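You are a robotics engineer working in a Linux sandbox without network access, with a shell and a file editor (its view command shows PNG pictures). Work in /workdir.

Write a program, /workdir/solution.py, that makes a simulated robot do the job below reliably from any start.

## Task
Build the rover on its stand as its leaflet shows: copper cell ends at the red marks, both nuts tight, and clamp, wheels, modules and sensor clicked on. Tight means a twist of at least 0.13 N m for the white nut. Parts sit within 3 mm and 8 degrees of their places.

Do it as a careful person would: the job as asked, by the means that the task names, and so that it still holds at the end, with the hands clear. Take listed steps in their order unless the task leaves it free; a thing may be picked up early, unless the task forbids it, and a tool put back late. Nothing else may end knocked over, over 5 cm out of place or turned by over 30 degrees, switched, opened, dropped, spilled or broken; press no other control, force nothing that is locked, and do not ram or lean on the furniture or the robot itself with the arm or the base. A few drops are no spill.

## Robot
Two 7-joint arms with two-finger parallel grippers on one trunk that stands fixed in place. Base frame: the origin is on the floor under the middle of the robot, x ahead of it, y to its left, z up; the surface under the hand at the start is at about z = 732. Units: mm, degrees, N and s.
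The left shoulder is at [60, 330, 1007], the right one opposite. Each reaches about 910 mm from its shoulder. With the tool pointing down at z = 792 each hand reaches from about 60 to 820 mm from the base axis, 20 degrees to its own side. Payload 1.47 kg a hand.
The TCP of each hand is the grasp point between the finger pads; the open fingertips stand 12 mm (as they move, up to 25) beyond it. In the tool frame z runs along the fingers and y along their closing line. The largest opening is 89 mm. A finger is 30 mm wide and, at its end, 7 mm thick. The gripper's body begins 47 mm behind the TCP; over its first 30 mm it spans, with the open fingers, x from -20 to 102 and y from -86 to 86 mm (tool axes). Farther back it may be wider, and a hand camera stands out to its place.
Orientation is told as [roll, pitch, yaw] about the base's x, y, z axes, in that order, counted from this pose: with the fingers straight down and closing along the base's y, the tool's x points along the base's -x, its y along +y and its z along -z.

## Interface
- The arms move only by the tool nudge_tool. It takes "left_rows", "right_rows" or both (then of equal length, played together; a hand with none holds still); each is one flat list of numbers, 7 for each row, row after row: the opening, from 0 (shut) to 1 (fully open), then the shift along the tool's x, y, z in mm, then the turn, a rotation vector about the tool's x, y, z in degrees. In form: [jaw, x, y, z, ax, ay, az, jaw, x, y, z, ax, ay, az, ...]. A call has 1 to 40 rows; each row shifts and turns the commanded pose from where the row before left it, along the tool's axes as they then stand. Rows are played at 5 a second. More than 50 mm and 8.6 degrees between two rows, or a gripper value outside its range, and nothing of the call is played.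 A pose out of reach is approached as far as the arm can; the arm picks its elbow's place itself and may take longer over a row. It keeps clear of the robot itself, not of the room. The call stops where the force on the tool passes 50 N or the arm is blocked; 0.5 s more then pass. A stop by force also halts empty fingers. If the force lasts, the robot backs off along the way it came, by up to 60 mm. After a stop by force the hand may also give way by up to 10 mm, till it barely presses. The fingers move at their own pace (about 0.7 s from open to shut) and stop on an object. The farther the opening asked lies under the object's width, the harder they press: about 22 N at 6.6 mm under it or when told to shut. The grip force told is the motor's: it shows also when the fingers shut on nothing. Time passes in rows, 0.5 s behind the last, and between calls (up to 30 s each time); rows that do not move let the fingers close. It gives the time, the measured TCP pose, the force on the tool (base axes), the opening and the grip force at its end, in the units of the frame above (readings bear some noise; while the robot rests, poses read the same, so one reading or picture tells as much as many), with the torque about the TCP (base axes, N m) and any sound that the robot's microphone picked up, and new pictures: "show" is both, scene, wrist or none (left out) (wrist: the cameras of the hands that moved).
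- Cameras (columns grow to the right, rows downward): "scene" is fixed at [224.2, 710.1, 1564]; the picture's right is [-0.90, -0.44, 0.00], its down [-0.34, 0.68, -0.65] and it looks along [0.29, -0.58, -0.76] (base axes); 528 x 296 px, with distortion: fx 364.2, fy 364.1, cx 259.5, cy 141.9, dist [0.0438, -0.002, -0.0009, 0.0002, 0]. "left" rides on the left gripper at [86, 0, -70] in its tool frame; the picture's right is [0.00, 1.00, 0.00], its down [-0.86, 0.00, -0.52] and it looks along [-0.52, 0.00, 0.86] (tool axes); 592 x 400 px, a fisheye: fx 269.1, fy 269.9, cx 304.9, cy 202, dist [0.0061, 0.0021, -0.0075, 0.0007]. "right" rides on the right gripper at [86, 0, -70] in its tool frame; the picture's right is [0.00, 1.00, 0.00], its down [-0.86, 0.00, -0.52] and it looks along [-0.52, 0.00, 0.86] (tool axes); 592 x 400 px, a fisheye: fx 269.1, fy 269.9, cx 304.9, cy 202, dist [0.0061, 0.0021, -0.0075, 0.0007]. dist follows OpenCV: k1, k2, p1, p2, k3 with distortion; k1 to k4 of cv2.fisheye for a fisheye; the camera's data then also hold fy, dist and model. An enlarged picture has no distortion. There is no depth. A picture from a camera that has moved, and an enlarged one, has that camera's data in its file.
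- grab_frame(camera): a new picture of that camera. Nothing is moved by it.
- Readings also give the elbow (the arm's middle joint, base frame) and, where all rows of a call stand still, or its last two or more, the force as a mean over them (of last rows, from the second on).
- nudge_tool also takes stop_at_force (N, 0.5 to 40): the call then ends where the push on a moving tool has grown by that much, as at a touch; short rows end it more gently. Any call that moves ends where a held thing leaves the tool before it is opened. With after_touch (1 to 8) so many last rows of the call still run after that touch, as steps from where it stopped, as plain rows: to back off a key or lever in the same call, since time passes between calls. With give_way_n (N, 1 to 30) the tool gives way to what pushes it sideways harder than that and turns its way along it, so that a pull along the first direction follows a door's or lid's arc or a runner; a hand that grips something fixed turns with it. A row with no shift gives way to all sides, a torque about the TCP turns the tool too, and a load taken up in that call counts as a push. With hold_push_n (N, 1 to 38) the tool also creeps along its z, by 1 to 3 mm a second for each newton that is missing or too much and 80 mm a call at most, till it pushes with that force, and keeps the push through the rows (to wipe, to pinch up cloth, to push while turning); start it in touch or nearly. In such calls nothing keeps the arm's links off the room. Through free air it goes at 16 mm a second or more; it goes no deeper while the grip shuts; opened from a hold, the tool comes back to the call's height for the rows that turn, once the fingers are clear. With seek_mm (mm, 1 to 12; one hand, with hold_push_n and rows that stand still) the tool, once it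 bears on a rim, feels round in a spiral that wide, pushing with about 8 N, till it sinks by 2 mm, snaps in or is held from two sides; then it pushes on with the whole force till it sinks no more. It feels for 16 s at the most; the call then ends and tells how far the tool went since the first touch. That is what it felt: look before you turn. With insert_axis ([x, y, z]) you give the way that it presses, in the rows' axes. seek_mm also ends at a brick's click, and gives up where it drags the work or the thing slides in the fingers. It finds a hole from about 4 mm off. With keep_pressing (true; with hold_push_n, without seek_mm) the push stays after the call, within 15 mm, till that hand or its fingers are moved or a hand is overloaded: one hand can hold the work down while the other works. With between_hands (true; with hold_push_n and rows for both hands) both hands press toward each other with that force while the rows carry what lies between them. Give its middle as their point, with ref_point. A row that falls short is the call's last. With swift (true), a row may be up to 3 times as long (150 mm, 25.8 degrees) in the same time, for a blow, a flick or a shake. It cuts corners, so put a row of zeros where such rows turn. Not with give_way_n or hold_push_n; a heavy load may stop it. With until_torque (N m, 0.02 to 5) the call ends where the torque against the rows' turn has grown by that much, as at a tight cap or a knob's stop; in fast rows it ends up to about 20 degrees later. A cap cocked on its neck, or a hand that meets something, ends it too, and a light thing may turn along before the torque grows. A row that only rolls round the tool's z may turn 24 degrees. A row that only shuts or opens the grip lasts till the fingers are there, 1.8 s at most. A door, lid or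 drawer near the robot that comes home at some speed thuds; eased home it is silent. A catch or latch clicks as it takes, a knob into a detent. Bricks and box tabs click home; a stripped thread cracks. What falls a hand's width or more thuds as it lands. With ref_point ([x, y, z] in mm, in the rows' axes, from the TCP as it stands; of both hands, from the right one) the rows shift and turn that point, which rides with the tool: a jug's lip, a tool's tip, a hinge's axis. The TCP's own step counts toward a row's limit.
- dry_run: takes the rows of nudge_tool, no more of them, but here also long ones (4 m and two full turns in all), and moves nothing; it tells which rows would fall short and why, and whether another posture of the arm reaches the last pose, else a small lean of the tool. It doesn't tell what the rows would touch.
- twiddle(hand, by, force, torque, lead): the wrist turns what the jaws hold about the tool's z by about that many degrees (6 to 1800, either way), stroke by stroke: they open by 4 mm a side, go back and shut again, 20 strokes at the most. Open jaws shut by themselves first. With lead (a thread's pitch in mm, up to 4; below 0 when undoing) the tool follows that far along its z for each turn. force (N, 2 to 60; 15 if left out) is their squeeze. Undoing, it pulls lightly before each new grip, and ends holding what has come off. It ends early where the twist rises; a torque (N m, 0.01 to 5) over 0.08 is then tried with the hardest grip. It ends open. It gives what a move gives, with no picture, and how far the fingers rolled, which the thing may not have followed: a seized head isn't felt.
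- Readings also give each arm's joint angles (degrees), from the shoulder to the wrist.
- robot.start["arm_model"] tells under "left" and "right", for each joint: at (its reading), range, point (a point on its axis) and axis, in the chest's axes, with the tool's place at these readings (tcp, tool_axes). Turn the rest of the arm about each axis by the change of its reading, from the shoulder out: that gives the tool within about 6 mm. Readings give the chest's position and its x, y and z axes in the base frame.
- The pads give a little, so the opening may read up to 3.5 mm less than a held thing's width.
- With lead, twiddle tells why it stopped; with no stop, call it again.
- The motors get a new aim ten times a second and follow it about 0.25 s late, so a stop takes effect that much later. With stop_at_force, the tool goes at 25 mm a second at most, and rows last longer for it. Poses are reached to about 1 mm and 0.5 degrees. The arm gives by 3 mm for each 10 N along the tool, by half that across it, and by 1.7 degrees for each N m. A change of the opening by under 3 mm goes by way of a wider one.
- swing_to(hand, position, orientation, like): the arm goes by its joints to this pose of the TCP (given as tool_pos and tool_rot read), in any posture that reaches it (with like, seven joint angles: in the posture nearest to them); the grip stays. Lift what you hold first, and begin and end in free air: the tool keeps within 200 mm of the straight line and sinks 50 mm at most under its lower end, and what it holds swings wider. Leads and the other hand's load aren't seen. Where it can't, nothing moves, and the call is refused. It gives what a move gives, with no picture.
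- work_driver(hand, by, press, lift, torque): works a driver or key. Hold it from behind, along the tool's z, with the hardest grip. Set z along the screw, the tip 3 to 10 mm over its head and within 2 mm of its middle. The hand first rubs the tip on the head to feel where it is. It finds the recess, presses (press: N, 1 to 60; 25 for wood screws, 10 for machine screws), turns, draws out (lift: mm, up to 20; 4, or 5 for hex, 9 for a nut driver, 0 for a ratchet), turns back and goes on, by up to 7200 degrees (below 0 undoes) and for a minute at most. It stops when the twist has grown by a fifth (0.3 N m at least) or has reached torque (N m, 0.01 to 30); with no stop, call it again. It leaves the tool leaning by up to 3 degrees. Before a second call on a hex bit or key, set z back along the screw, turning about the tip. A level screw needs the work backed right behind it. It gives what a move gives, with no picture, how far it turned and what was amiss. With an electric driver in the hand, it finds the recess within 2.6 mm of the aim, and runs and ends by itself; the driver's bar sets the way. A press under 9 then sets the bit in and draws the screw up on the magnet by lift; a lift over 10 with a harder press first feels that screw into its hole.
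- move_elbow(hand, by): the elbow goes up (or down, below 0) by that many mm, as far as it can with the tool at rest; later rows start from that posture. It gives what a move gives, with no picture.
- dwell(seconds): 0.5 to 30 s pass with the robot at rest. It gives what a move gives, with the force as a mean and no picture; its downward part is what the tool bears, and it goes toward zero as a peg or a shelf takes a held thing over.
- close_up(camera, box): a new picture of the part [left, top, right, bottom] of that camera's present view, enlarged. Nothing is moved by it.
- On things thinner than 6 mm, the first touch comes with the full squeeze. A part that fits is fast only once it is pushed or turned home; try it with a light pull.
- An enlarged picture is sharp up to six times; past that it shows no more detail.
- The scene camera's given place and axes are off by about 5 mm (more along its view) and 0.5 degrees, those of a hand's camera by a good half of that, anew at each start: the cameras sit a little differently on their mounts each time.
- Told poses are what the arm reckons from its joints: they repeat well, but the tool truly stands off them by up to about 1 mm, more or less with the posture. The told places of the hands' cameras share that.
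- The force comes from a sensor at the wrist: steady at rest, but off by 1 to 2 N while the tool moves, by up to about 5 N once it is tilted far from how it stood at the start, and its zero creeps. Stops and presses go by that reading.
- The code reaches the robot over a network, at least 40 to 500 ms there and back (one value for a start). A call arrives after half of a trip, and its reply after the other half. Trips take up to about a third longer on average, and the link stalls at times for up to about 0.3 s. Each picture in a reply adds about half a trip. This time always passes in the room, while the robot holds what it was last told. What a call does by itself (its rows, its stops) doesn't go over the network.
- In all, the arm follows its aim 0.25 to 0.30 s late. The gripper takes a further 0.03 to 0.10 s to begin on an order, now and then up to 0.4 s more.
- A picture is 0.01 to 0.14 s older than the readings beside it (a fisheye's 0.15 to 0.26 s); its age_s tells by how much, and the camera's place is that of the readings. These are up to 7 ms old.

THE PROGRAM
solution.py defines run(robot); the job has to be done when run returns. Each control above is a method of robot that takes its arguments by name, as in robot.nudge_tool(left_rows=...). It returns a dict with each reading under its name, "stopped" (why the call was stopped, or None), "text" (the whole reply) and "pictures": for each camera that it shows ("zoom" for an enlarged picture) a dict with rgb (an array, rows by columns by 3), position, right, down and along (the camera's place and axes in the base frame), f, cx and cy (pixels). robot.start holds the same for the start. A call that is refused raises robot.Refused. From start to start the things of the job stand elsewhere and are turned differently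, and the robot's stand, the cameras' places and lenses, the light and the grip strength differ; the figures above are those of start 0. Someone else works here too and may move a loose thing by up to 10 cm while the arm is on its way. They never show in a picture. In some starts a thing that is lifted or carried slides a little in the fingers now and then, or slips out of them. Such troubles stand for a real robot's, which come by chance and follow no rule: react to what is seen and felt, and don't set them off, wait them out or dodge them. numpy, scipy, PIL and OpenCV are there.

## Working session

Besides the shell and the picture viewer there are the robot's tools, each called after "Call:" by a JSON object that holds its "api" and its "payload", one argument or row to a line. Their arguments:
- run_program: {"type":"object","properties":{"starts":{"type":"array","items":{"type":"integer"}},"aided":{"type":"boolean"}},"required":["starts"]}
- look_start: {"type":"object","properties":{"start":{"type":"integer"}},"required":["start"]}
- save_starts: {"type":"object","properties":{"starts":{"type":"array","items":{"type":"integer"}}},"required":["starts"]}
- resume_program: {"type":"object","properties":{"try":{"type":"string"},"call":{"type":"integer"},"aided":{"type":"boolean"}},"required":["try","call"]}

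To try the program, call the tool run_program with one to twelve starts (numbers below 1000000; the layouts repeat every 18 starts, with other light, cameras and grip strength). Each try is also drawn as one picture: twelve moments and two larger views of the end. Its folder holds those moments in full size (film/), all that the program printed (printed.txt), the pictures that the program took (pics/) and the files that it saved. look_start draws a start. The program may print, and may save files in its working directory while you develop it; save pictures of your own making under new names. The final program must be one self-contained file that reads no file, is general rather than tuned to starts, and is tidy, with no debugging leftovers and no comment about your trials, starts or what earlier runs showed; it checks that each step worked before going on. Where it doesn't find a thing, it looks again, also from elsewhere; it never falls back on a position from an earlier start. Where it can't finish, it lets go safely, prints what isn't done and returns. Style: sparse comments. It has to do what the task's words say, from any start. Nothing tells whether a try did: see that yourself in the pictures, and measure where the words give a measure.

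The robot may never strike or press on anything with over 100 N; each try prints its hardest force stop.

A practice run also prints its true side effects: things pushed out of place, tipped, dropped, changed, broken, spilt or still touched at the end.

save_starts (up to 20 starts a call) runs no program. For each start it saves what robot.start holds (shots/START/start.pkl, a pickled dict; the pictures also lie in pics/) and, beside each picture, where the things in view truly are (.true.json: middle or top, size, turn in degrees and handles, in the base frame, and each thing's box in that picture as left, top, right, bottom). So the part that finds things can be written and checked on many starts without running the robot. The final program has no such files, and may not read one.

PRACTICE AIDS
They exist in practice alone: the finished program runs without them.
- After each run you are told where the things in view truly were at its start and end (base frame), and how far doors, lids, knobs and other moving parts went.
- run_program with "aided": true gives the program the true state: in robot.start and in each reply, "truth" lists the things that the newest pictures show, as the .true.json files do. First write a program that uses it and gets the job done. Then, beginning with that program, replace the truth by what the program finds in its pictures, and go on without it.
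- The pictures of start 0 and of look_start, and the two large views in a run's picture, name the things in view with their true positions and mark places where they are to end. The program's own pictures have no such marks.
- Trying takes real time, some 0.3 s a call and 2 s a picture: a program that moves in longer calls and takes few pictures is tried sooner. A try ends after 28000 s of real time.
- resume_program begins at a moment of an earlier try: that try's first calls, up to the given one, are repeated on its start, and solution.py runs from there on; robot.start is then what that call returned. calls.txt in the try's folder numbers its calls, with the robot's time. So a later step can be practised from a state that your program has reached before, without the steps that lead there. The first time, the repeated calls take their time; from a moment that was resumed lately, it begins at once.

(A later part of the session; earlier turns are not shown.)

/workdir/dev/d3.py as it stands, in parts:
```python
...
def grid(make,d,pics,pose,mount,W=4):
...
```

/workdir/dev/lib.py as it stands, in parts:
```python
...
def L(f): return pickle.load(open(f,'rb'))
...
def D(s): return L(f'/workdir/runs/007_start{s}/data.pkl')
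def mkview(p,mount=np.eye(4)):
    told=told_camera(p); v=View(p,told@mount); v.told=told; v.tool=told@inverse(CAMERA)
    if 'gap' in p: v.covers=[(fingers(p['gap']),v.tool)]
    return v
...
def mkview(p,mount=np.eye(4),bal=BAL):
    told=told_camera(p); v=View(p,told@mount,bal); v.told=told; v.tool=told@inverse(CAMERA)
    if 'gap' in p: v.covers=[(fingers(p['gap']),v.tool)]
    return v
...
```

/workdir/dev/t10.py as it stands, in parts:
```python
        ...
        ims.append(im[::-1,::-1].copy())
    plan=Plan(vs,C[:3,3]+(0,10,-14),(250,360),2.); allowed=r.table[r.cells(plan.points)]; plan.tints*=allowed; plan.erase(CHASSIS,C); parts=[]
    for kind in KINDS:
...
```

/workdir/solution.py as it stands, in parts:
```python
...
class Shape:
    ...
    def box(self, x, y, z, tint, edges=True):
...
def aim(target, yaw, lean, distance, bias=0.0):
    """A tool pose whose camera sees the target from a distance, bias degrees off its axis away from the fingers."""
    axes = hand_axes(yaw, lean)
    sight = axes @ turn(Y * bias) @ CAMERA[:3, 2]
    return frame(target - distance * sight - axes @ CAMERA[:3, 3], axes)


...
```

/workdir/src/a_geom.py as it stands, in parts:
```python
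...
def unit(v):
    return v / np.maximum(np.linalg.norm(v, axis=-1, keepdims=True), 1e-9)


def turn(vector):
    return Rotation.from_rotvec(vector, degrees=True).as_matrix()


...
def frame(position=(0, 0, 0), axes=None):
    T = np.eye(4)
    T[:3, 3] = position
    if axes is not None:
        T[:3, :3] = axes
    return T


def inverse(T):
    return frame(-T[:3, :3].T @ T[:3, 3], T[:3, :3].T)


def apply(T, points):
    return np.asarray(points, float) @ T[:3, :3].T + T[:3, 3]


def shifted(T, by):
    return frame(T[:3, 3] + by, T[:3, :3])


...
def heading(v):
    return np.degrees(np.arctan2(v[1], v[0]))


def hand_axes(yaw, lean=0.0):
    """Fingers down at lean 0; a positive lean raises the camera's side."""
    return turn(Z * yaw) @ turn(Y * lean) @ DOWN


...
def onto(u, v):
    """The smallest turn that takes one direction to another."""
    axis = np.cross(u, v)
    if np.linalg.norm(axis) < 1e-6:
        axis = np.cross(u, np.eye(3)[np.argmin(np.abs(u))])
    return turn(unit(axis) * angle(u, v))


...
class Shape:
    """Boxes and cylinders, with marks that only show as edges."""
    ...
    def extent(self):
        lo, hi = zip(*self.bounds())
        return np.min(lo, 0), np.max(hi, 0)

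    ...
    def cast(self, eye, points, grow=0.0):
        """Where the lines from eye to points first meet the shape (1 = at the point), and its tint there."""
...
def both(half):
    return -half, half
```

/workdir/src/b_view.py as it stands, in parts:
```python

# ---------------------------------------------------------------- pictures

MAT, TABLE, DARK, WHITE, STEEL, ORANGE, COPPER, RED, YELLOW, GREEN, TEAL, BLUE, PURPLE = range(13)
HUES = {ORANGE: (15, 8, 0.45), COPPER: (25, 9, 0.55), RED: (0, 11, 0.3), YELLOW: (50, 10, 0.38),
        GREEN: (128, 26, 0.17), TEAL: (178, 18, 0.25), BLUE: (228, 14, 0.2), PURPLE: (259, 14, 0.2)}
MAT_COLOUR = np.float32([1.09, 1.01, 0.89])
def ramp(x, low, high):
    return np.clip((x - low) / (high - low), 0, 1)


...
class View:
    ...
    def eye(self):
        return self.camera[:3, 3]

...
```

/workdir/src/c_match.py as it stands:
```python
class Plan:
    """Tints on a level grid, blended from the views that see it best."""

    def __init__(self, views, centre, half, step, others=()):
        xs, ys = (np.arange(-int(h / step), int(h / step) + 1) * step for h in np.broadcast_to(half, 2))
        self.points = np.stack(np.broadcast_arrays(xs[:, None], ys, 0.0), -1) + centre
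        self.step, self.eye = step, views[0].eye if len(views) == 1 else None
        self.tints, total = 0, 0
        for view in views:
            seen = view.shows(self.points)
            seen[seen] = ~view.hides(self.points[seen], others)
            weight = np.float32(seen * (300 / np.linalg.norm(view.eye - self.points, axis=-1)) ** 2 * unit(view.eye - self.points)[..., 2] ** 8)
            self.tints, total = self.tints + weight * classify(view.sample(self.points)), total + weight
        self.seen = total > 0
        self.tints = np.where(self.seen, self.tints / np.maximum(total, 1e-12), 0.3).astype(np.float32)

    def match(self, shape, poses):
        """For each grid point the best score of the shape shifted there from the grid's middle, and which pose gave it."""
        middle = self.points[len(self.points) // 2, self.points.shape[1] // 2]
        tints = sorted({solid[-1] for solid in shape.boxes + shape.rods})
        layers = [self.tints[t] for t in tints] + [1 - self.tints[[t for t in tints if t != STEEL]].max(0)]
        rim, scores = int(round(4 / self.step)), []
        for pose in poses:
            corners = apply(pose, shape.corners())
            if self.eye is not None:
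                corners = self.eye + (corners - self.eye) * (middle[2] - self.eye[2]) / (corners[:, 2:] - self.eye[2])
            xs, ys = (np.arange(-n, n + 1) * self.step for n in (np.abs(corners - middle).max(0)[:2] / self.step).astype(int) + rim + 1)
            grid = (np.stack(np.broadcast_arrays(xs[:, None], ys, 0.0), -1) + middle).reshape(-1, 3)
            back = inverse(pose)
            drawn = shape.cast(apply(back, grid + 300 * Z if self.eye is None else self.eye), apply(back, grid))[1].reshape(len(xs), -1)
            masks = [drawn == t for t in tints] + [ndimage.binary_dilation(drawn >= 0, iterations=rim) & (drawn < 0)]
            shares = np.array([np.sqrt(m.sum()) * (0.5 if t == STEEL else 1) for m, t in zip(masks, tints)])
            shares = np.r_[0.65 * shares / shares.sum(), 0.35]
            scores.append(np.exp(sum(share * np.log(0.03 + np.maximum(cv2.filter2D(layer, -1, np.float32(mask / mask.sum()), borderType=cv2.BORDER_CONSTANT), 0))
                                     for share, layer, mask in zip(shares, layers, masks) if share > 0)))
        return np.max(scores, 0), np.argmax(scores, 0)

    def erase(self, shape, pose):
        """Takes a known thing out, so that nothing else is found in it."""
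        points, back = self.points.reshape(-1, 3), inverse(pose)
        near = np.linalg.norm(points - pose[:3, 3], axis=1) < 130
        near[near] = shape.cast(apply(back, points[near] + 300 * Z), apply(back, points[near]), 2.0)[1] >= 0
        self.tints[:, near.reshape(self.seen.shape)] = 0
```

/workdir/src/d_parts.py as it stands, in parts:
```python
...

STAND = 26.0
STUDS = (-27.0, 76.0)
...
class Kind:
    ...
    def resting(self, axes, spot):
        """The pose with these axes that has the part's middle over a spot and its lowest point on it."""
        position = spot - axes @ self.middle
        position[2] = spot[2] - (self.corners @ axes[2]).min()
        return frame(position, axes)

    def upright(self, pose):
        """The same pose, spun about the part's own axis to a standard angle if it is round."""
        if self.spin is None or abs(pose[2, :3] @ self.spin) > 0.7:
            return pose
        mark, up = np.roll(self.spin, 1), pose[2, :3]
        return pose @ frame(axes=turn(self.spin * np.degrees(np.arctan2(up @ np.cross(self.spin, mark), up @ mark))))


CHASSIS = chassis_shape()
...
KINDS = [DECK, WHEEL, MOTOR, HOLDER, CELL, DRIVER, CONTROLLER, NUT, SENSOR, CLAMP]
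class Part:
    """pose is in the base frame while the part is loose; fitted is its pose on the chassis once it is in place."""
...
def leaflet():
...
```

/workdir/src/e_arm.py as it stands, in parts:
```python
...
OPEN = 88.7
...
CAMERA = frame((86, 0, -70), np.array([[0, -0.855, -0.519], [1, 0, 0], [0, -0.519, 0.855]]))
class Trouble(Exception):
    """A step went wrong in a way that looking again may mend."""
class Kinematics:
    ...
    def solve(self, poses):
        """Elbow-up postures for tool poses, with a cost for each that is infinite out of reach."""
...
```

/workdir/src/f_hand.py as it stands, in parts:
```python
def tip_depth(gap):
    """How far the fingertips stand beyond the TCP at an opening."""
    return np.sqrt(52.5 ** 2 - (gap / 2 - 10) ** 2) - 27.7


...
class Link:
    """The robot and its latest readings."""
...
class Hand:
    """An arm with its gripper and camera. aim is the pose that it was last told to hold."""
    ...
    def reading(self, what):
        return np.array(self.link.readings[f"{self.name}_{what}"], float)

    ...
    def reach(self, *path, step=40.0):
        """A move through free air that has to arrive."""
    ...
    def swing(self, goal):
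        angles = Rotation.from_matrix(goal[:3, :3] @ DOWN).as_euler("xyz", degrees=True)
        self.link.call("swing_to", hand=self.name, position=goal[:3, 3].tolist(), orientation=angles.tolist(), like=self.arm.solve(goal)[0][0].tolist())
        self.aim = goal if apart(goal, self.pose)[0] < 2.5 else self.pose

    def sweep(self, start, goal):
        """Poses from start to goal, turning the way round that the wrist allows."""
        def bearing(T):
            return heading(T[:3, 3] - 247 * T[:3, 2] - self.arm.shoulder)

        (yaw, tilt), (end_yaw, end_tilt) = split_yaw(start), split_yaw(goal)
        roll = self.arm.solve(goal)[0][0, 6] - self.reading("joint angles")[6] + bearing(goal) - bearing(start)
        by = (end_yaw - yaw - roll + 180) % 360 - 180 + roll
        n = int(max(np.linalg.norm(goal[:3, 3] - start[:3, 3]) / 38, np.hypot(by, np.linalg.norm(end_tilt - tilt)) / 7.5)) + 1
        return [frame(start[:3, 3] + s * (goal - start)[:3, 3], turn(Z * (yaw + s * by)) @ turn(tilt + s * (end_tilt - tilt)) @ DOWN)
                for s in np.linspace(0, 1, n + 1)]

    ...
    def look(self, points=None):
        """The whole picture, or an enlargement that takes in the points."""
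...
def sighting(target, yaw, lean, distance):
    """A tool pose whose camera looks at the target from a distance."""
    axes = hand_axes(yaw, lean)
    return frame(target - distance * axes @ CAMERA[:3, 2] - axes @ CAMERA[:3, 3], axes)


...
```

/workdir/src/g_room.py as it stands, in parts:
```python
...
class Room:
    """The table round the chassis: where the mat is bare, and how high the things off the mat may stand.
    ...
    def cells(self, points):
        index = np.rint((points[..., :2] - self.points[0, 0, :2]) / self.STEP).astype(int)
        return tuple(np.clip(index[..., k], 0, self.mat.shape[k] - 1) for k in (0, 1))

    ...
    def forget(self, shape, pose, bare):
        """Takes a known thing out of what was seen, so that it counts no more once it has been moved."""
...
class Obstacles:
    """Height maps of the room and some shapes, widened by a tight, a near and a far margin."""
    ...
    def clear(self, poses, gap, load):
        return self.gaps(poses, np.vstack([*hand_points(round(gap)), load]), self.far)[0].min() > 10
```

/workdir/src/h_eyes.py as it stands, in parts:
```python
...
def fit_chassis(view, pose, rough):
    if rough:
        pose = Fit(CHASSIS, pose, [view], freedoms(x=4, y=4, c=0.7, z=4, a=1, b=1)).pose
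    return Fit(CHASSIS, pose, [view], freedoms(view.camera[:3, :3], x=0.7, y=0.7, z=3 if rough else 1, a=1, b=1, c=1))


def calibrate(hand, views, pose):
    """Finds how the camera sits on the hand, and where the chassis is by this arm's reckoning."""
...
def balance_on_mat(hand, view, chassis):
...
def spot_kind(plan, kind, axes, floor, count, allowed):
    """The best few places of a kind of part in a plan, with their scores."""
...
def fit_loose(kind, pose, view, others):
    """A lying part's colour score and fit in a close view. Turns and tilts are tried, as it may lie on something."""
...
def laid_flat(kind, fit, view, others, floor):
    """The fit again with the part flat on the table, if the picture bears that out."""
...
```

```bash
cd /workdir && python - <<'EOF'
s=open('src/c_match.py').read()
s=s.replace('''            weight = np.float32(seen * (300 / np.linalg.norm(view.eye - self.points, axis=-1)) ** 2 * unit(view.eye - self.points)[..., 2] ** 8)
''','''            distance = np.linalg.norm(view.eye - self.points, axis=-1)
            steep = (view.eye[2] - centre[2]) / distance
            weight = np.float32(seen * (300 / distance) ** 2 * steep ** 8 * (1 - 0.85 * steep ** 60))
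''').replace('''blended from the views that see it best."""''','''blended from the views that see it steeply but without the lamp's glare."""''')
s=s.replace("[1 - self.tints[[t for t in tints if t != STEEL]].max(0)]","[(1 - self.tints[[t for t in tints if t != STEEL]].max(0)) * (0.6 + 0.4 * self.tints[TABLE])]")
open('src/c_match.py','w').write(s)
s=open('src/b_view.py').read()
s=s.replace('GREEN: (128, 26, 0.17)','GREEN: (128, 26, 0.13)')
open('src/b_view.py','w').write(s)
s=open('dev/t10.py').read()
s=s.replace("allowed=r.table[r.cells(plan.points)]","allowed=ndimage.binary_erosion(r.table[r.cells(plan.points)],iterations=2)")
open('dev/t10.py','w').write(s)
EOF
python dev/t10.py | tail -14
cat > src/i_bench.py <<'EOF'


# ---------------------------------------------------------------- getting about and looking

NO_LOAD = np.zeros((0, 3))


class Lost(Trouble):
    """A part is not where it was thought to be."""

    def __init__(self, part, why):
        super().__init__(f"the {part.kind.name} {why}")
        self.part = part


def box_points(shape, pose, margin):
    lo, hi = shape.extent()
    return apply(pose, list(itertools.product(*zip(lo - margin, hi + margin))))


class Bench:
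    """What is known of the table, and the moves that keep clear of it."""

    def __init__(self, robot):
        self.link = Link(robot)
        self.hands = [Hand(self.link, "left", 1), Hand(self.link, "right", -1)]
        self.hand, self.room, self.parts, self.ruled_out = None, None, [], []

    @property
    def chassis(self):
        return self.hand.chassis

    def loose(self, kind=None):
        return [part for part in self.parts if part.fitted is None and kind in (None, part.kind)]

    def assembly(self, without=None):
        return [(CHASSIS, self.chassis)] + [(part.kind.shape, self.chassis @ part.fitted) for part in self.parts
                                            if part.fitted is not None and part is not without]

    def things(self, without=None):
        return self.assembly(without) + [(part.kind.shape, part.pose) for part in self.loose() if part is not without]

    def neighbours(self, part):
        return [(shape, pose) for shape, pose in self.things(part)
                if shape is CHASSIS or np.linalg.norm(pose[:2, 3] - part.middle[:2]) < part.kind.radius + 100]

    def obstacles(self, without=None):
        return Obstacles(self.room, self.things(without))

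    def rest_pose(self, hand):
        return frame((380, hand.side * 420, 1050), hand_axes(hand.side * 120))

    def use(self, hand):
        if self.hand not in (None, hand):
            self.park()
        self.hand = hand

    def park(self):
        hand = self.hand
        hand.opening = OPEN
        hand.reach(shifted(hand.aim, Z * max(0, 930 - hand.aim[2, 3])))
        hand.reach(*hand.sweep(hand.aim, self.rest_pose(hand)))
        if np.abs(hand.reading("joint angles") - hand.arm.solve(hand.aim)[0][0]).max() > 25:
            hand.swing(self.rest_pose(hand))

    def travel(self, goal, held=None, grip=None):
        """Up, across and down, as low as is clear. grip is the tool's pose on the held part."""
        hand = self.hand
        load = NO_LOAD if held is None else apply(inverse(grip), held.kind.points)
        obstacles = self.room and self.obstacles(held)
        for level in min(hand.aim[2, 3], goal[2, 3]) + np.arange(0, 200, 20):
            path = hand.sweep(*(shifted(T, Z * max(0, level - T[2, 3])) for T in (hand.aim, goal)))
            if not obstacles or obstacles.clear(path, max(hand.opening, hand.gap), load):
                break
        hand.reach(*path, goal, step=40.0 if held is None else 30.0)

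    def viewpoints(self, hand, target, distance, yaws):
        """Tool poses that look at a target, with their costs."""
        leans = np.tile([-12, 0, 12, 25, 40], len(yaws))
        poses = np.array([sighting(target, yaw, lean, distance) for yaw, lean in zip(np.repeat(yaws, 5), leans)])
        return poses, hand.arm.solve(poses)[1] + np.abs(leans) / 25 + 0.7 * (leans == 25)

    def look_from_above(self, target, distance, yaw, part=None):
        hand, offsets = self.hand, np.arange(-180, 180, 30)
        poses, cost = self.viewpoints(hand, target, distance, yaw + offsets)
        cost += np.abs(np.repeat(offsets, 5)) / 90
        if self.room:
            cost += self.obstacles().cost(poses, OPEN)
        if part is not None:
            corners, eyes = apply(part.pose, part.kind.corners[::5]), (poses @ CAMERA)[:, :3, 3]
            for shape, pose in self.neighbours(part):
                back = inverse(pose)
                first = shape.cast(apply(back, np.repeat(eyes, len(corners), 0)), apply(back, np.tile(corners, (len(eyes), 1))))[0]
                cost += 4 * (first < 0.99).reshape(len(eyes), -1).mean(1)
        if not np.isfinite(cost.min()):
            raise Trouble(f"the {hand.name} hand cannot look there")
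        self.travel(poses[cost.argmin()])

    def rough_chassis(self, views):
        plan = Plan(views, np.array([560.0, 0, TABLE_HEIGHT + STAND]), (330, 400), 4.0)
        middle = plan.points[len(plan.points) // 2, plan.points.shape[1] // 2]
        plate = Shape().box(both(90), both(45), (-4, 0), ORANGE)
        poses = [frame(middle, turn(Z * yaw)) for yaw in np.arange(0, 180, 5)]
        scores, which = plan.match(plate, poses)
        at = np.unravel_index(scores.argmax(), scores.shape)
        return shifted(poses[which[at]], plan.points[at] - middle) if scores[at] > 0.6 else None

    def find_chassis(self):
        views = [hand.view(self.link.readings["pictures"][hand.name]) for hand in self.hands]
        for hand in self.hands:
            hand.swing(self.rest_pose(hand))
        for spot in ((550, 0), (550, -200), (650, 100), None):
            pose = self.rough_chassis(views)
            if pose is not None:
                return pose
            if spot is None:
                raise Trouble("the chassis was not found")
            self.use(self.hands[1])
            self.look_from_above(np.array([*spot, TABLE_HEIGHT]), 380, -150)
            views.append(self.hand.look())

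    def get_bearings(self, pose):
        """Colour balance, camera mount and chassis pose for the hand in use."""
        hand, views = self.hand, []
        for yaw in (200, 135, 70, 10, 100):
            self.look_from_above(pose[:3, 3], 210, hand.side * yaw)
            if not views:
                wide = hand.look()
                balance_on_mat(hand, wide, pose)
            views.append(hand.look(box_points(CHASSIS, pose, 2)))
        starts = [pose @ frame(axes=turn(Z * (flip + by))) for flip in (0, 180) for by in (-2, 0, 2)]
        calibrate(hand, views, max((fit_chassis(views[1], start, True) for start in starts), key=lambda fit: fit.quality).pose)

    def scan(self, twist=0):
        """Whole pictures of this hand's half of the table."""
        views = []
        for dx, dy in ((-110, 70), (-110, 240), (90, 240), (90, 70)):
            target = self.chassis[:3, 3] + (dx, self.hand.side * dy, -STAND)
            self.look_from_above(target, 320, self.hand.side * 165 + twist)
            views.append(self.hand.look())
        return views

    def survey(self):
        pose, views = self.find_chassis(), []
        for hand in reversed(self.hands):
            self.use(hand)
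            self.get_bearings(pose)
            pose = hand.chassis
            views += self.scan()
        self.room = Room(Plan(views, pose[:3, 3] - Z * STAND, (400, 520), Room.STEP))
        self.search(views)
        for part in self.parts:
            self.room.forget(part.kind.shape, part.pose, part.kind.rest == 0)

    def search(self, views):
        """Looks in the views for the parts that are unaccounted for."""
        plan = Plan(views, self.chassis[:3, 3] + (0, 0, 12 - STAND), (260, 380), 2.0)
        allowed = ndimage.binary_erosion(self.room.table[self.room.cells(plan.points)], iterations=2)
        plan.tints *= allowed
        for thing in self.things():
            plan.erase(*thing)
        for kind in KINDS:
            missing = kind.count - sum(part.kind is kind for part in self.parts)
            free = allowed & plan.seen
            for other, spot in self.ruled_out:
                if other is kind:
                    free &= np.linalg.norm(plan.points[..., :2] - spot[:2], axis=-1) > 12
            for score, pose in spot_kind(plan, kind, np.eye(3), self.room.floor + kind.rest, missing, free) if missing else ():
                if score > 0.42:
                    self.parts.append(Part(kind, pose))
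                    plan.erase(kind.shape, pose)

    def inspect(self, part, yaw):
        """A close look at a loose part, which settles its pose."""
        kind = part.kind
        self.hand.opening = OPEN
        self.look_from_above(part.middle, 150 + 0.6 * kind.radius, yaw, part)
        view, others = self.hand.look(box_points(kind.shape, part.pose, 9)), self.neighbours(part)
        score, fit = fit_loose(kind, part.pose, view, others)
        if score < 0.42 or fit.quality < 0.48:
            raise Lost(part, "is not where it was")
        part.pose = kind.upright(laid_flat(kind, fit, view, others, self.chassis[2, 3] - STAND).pose)
EOF
cat > src/j_plan.py <<'EOF'


# ---------------------------------------------------------------- choosing grips

class Grasp:
    """A way to take a part: pose is the part's pose as the grip needs it, grip the tool's pose on the part."""

    def __init__(self, cost, hand, pose, grip, width, opening, goal=None):
        self.cost, self.hand, self.pose, self.grip = cost, hand, pose, grip
        self.width, self.opening, self.goal = width, opening, goal


def reach_cost(hand, tools):
    tools = np.array(tools)
    raised = tools.copy()
    raised[:, 2, 3] += 70
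    cost = hand.arm.solve(np.concatenate([tools, raised]))[1]
    return cost.reshape(2, -1).max(0) + np.maximum(-hand.side * tools[:, 1, 3] - 60, 0) / 150


def room_to_open(obstacles, tools, width):
    """The cost of each tool pose and the opening for it: wide where there is room."""
    openings = np.minimum([width + 13, width + 7], OPEN)
    costs = np.array([obstacles.cost(tools, opening) + 0.4 * k for k, opening in enumerate(openings)])
    shut = obstacles.cost(tools, width)
    return costs.min(0) + np.where(np.isfinite(shut), 0, np.inf), openings[costs.argmin(0)]


def pinch_grip(kind, pinch, axes, ups):
    """The tool pose with these axes that gets most pad on the part and keeps the tips off the table below each of ups."""
    _, width, middle, half = pinch
    face = np.array(list(itertools.product(*(np.linspace(-h, h, 7 if h else 1) for h in half)))) @ axes
    slide, depth = (grid.ravel() for grid in np.meshgrid(np.arange(-12, 13.0), np.arange(-8, 11, 0.5)))
    covered = ramp(15 - np.abs(face[:, 0] - slide[:, None]), 1, 4) * ramp(depth[:, None] - face[:, 2], 0.5, 3)
    score = covered.mean(1) - 0.006 * np.abs(slide) - 0.003 * np.abs(depth - 4)
    tips = middle + slide[:, None] * axes[:, 0] + depth[:, None] * axes[:, 2]
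    for up in ups:
        score[tips @ up - 15 * abs(axes[:, 0] @ up) < (kind.corners @ up).min() + 2.2] = -1
    return frame(tips[score.argmax()] - axes[:, 2] * tip_depth(width), axes), score.max()


class Planner(Bench):
    def switching(self, hand):
        return 0.0 if hand is self.hand else 0.8

    def seat_of(self, job):
        return self.chassis @ (job.seat if job.base is None else job.base.part.fitted @ job.seat)

    def fitting_grasp(self, job, part, pose, hands):
        """The best grasp that takes a part from a pose straight to its seat."""
        options = [(pose @ twin, grip, width, handicap) for twin in part.kind.twins for grip, width, handicap in job.grips]
        options = [option for option in options if (option[0] @ option[1])[2, 2] < -0.85]
        if not options:
            return None
        picks, puts = np.array([(start @ grip, self.seat_of(job) @ grip) for start, grip, _, _ in options]).transpose(1, 0, 2, 3)
        cost = np.array([handicap for *_, handicap in options]) + np.degrees(np.arccos(np.minimum(-picks[:, 2, 2], 1))) / 20
        widths, openings = np.array([width for _, _, width, _ in options]), np.zeros(len(options))
        around = self.obstacles(part)
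        beside = Obstacles(self.room, [(other.kind.shape, other.pose) for other in self.loose() if other is not part])
        for width in set(widths):
            at = widths == width
            cramped, openings[at] = room_to_open(around, picks[at], width)
            cost[at] += cramped + beside.cost(puts[at], width + 6)
        order = [k for k in np.argsort(cost)[:40] if np.isfinite(cost[k])]
        found = []
        for hand in hands if order else ():
            total = cost[order] + reach_cost(hand, [*picks[order], *puts[order]]).reshape(2, -1).sum(0) + self.switching(hand)
            k = order[total.argmin()]
            found += [Grasp(total.min(), hand, *options[k][:3], openings[k])] * bool(np.isfinite(total.min()))
        return min(found, key=lambda grasp: grasp.cost, default=None)

    def turning_grasps(self, part, up, hands):
        """Grasps that can set a part down with its direction up pointing upward, the best one of each grip."""
        kind, around, found = part.kind, self.obstacles(part), []
        for pinch, sign, lean in itertools.product(kind.pinches, (1, -1), np.arange(-30, 66, 7.5)):
            closing, width = sign * pinch[0], pinch[1]
            poses = [pose for pose in (part.pose @ twin for twin in kind.twins) if abs(pose[2, :3] @ closing) < 0.25]
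            if kind.spin is not None and abs(kind.spin @ closing) > 0.9 and poses:
                poses = [max(poses, key=lambda pose: pose[2, :3] @ up)]
            if abs(up @ closing) > 0.25:
                continue
            groups = {}
            for pose in poses:
                groups.setdefault(tuple(np.round(pose[2, :3] * 2)), []).append(pose)
            for group in groups.values():
                now = group[0][2, :3]
                down = -unit(now - closing * (now @ closing))
                axes = turn(closing * lean) @ np.column_stack([np.cross(closing, down), closing, down])
                end_lean = np.degrees(np.arctan2(axes[:, 0] @ up, -axes[:, 2] @ up))
                if not -31 < end_lean < 68:
                    continue
                grip, hold = pinch_grip(kind, pinch, axes, (now, up))
                picks = np.array(group) @ grip
                cost, openings = room_to_open(around, picks, width)
                cost += (abs(lean) + abs(end_lean)) / 40 + 2 * (1 - hold)
                for hand in hands if hold > 0.12 and np.isfinite(cost.min()) else ():
                    total = cost + reach_cost(hand, picks) + self.switching(hand)
                    k = total.argmin()
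                    found += [Grasp(total[k], hand, group[k], grip, width, openings[k])] * bool(np.isfinite(total[k]))
        return sorted(found, key=lambda grasp: grasp.cost)

    def free_spots(self, part, around):
        room = self.room
        free = room.bare & (around.tight < room.floor + 1)
        space = ndimage.distance_transform_edt(free) * room.STEP
        spots = room.points[::10, ::10][space[::10, ::10] > part.kind.radius + 5]
        return spots, ramp(space[room.cells(spots)] - part.kind.radius, 30, 5)

    def moving_grasp(self, part, up, hands, after):
        """A grasp and a free place for it to lay a part down. after(pose) tells what going on from there would cost."""
        kind, around, ranked = part.kind, self.obstacles(part), []
        spots, cramped = self.free_spots(part, around)
        cramped += np.linalg.norm(spots[:, :2] - part.middle[:2], axis=1) / 400 + np.maximum(spots[:, 0] - 600, 0) / 150
        keep = np.argsort(cramped)[:40]
        if not len(keep):
            return None
        goals = np.array([kind.resting(turn(Z * yaw) @ onto(up, Z), spots[k]) for k in keep for yaw in range(0, 360, 30)])
        for grasp in self.turning_grasps(part, up, hands)[:4]:
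            puts = goals @ grasp.grip
            cost = np.repeat(cramped[keep], 12) + around.cost(puts, min(grasp.width + 13, OPEN))
            order = [k for k in np.argsort(cost)[:150] if np.isfinite(cost[k])]
            if order:
                cost = grasp.cost + cost[order] + reach_cost(grasp.hand, puts[order])
                ranked += [(cost[k], grasp, goals[order[k]]) for k in np.argsort(cost)[:12] if np.isfinite(cost[k])]
        best = None
        for cost, grasp, goal in sorted(ranked, key=lambda option: option[0]):
            if best is not None and cost > best.cost - 1:
                break
            cost += after(goal)
            if cost < (np.inf if best is None else best.cost):
                best = Grasp(cost, grasp.hand, grasp.pose, grasp.grip, grasp.width, grasp.opening, goal)
        return best

    def next_grasp(self, job, part, hands):
        """The grasp that fits a part, or else one that lays it down so that it can be fitted."""
        def onward(pose):
            grasp = self.fitting_grasp(job, part, part.kind.upright(pose), self.hands)
            return np.inf if grasp is None else grasp.cost / 2

        return (self.fitting_grasp(job, part, part.pose, hands)
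                or self.moving_grasp(part, job.seat[2, :3], hands, onward))
EOF
sed -i 's/^STAND = 26.0/TABLE_HEIGHT, STAND = 732.0, 26.0/' src/d_parts.py
cat > dev/t11.py <<'EOF'
exec(open('/workdir/dev/lib.py').read())
M=L('dev/mounts.pkl'); B=L('dev/balances.pkl')
class Rb: pass
def offline(s,cls):
    d=D(s); r=Rb(); r.start=L(f'shots/{s}/start.pkl'); b=cls(r)
    for h in b.hands: h.mount,h.chassis=M[s,h.name]; h.balance=B[s,h.name]
    b.hand=b.hands[0]; vs=[mkview(d[f'survey_{h}{k}'],M[s,h][0],B[s,h]) for h in ('left','right') for k in range(4)]
    b.room=Room(Plan(vs,b.chassis[:3,3]-Z*26,(400,520),2.)); b.search(vs)
    for p in b.parts: b.room.forget(p.kind.shape,p.pose,p.kind.rest==0)
    return b,r
if __name__=='__main__':
  for s in map(int,sys.argv[1:]):
    b,r=offline(s,Planner); T=b.rough_chassis([h.view(r.start['pictures'][h.name]) for h in b.hands])
    print('start',s,b.chassis[:3,3],len(b.parts),'rough',T[:3,3],heading(T[:3,0]).round()); t0=time.time(); out=[]
    for job in leaflet():
        part=min(b.loose(job.kind),key=lambda p:np.linalg.norm(p.middle-b.chassis[:3,3]))
        for k in range(3):
            g=b.next_grasp(job,part,b.hands)
            if g is None: out.append(job.name+' NONE'); break
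            b.hand=g.hand; lean=lambda T:np.degrees(np.arctan2(T[2,0],-T[2,2]))
            if g.goal is None: out.append('%s %s %.1f w%d'%(job.name,g.hand.name[0],g.cost,g.width)); break
            out.append('[%s %.1f lean %.0f>%.0f by %.0f]'%(g.hand.name[0],g.cost,lean(g.pose@g.grip),lean(g.goal@g.grip),np.linalg.norm(g.goal[:2,3]-g.pose[:2,3]))); part.pose=part.kind.upright(g.goal)
        part.fitted=inverse(b.chassis)@b.seat_of(job); job.part=part
    print('  ','; '.join(out),'%.1fs'%(time.time()-t0))
EOF
python dev/t11.py 1 13 15
```

```text
13 part_left5 motor 0.84 q0.64 (ref 0.52) e3.6 a1.2
15 part_right8 controller 0.52 q0.86 (ref 0.67) e3.5 a2.7
17 part_right8 deck 0.79 q0.70 (ref 0.56) e2.5 a1.4
time 3.9868063926696777 3.3113412857055664
deck       survey min 0.71 false max 0.52 | zoom score [0.75 0.78] q [0.52 0.69] err [1.79 2.63] ang [1.38 7.82] dz -0.62 flat 0.00
wheel      survey min 0.73 false max 0.40 | zoom score [0.84 0.94] q [0.84 0.87] err [0.32 0.7 ] ang [0.3  0.44] dz -0.12 flat 1.00
motor      survey min 0.59 false max 0.60 | zoom score [0.78 0.84] q [0.61 0.68] err [1.07 1.93] ang [0.69 1.19] dz -0.93 flat 0.95
holder     survey min 0.72 false max 0.58 | zoom score [0.79 0.91] q [0.73 0.78] err [0.34 0.67] ang [0.29 0.51] dz -0.15 flat 1.00
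cell       survey min 0.68 false max 0.57 | zoom score [0.68 0.8 ] q [0.66 0.76] err [0.84 1.72] ang [0.46 1.47] dz -0.22 flat 0.40
driver     survey min 0.65 false max 0.47 | zoom score [0.81 0.85] q [0.78 0.81] err [0.56 1.43] ang [0.35 1.4 ] dz 0.27 flat 1.00
controller survey min 0.53 false max 0.38 | zoom score [0.52 0.87] q [0.81 0.85] err [0.67 1.99] ang [0.55 2.75] dz -0.67 flat 1.00
nut        survey min 0.87 false max 0.79 | zoom score [0.81 0.84] q [0.85 0.87] err [0.39 1.28] ang [0.38 0.99] dz 0.43 flat 0.95
sensor     survey min 0.62 false max 0.65 | zoom score [0.39 0.82] q [0.   0.76] err [ 1.01 13.33] ang [0.78 5.17] dz -0.17 flat 0.90
clamp      survey min 0.64 false max 0.56 | zoom score [0.89 0.94] q [0.74 0.89] err [0.77 1.41] ang [0.51 0.64] dz -0.12 flat 1.00
start 1 [600.22 -51.33 756.95] 16 rough [604. -44. 758.] 90.0
   left motor NONE; [l 7.3 lean -22>67 by 40]; right motor l 0.0 w18; clamp l 0.0 w16; left wheel NONE; right wheel NONE; holder l 1.3 w58; cell 1 l 0.1 w50; cell 2 l 0.4 w50; cell 3 r 0.8 w50; cell 4 r 0.1 w50; deck r 1.2 w14; rear nut r 0.0 w21; front nut r 0.2 w21; driver r 1.2 w36; controller r 0.0 w36; sensor r 2.7 w44 1.1s
start 13 [500.49 -49.69 757.93] 16 rough [492. -60. 758.] 90.0
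   [r 6.8 lean -22>67 by 67]; left motor r 0.3 w18; [l 6.1 lean -22>67 by 108]; right motor l 0.0 w18; clamp l 0.0 w16; left wheel NONE; right wheel NONE; holder l 0.9 w58; cell 1 l 0.1 w50; cell 2 l 0.7 w50; cell 3 l 0.8 w50; cell 4 r 1.4 w50; deck r 0.0 w14; rear nut r 1.6 w21; front nut r 1.5 w21; driver r 0.0 w36; controller r 0.0 w36; sensor r 0.0 w44 1.2s
start 15 [651.41  49.97 757.47] 16 rough [656.  52. 758.] 85.0
   left motor NONE; [l 5.4 lean -22>67 by 96]; right motor l 0.0 w18; clamp l 0.0 w16; left wheel NONE; right wheel NONE; holder l 0.0 w58; cell 1 l 0.0 w50; cell 2 l 0.0 w50; cell 3 l 0.1 w50; cell 4 r 0.9 w50; [l 6.0 lean 30>30 by 330]; deck l 0.0 w14; rear nut l 0.3 w21; front nut r 0.8 w21; driver r 1.2 w36; controller r 1.6 w36; sensor NONE 1.7s
```

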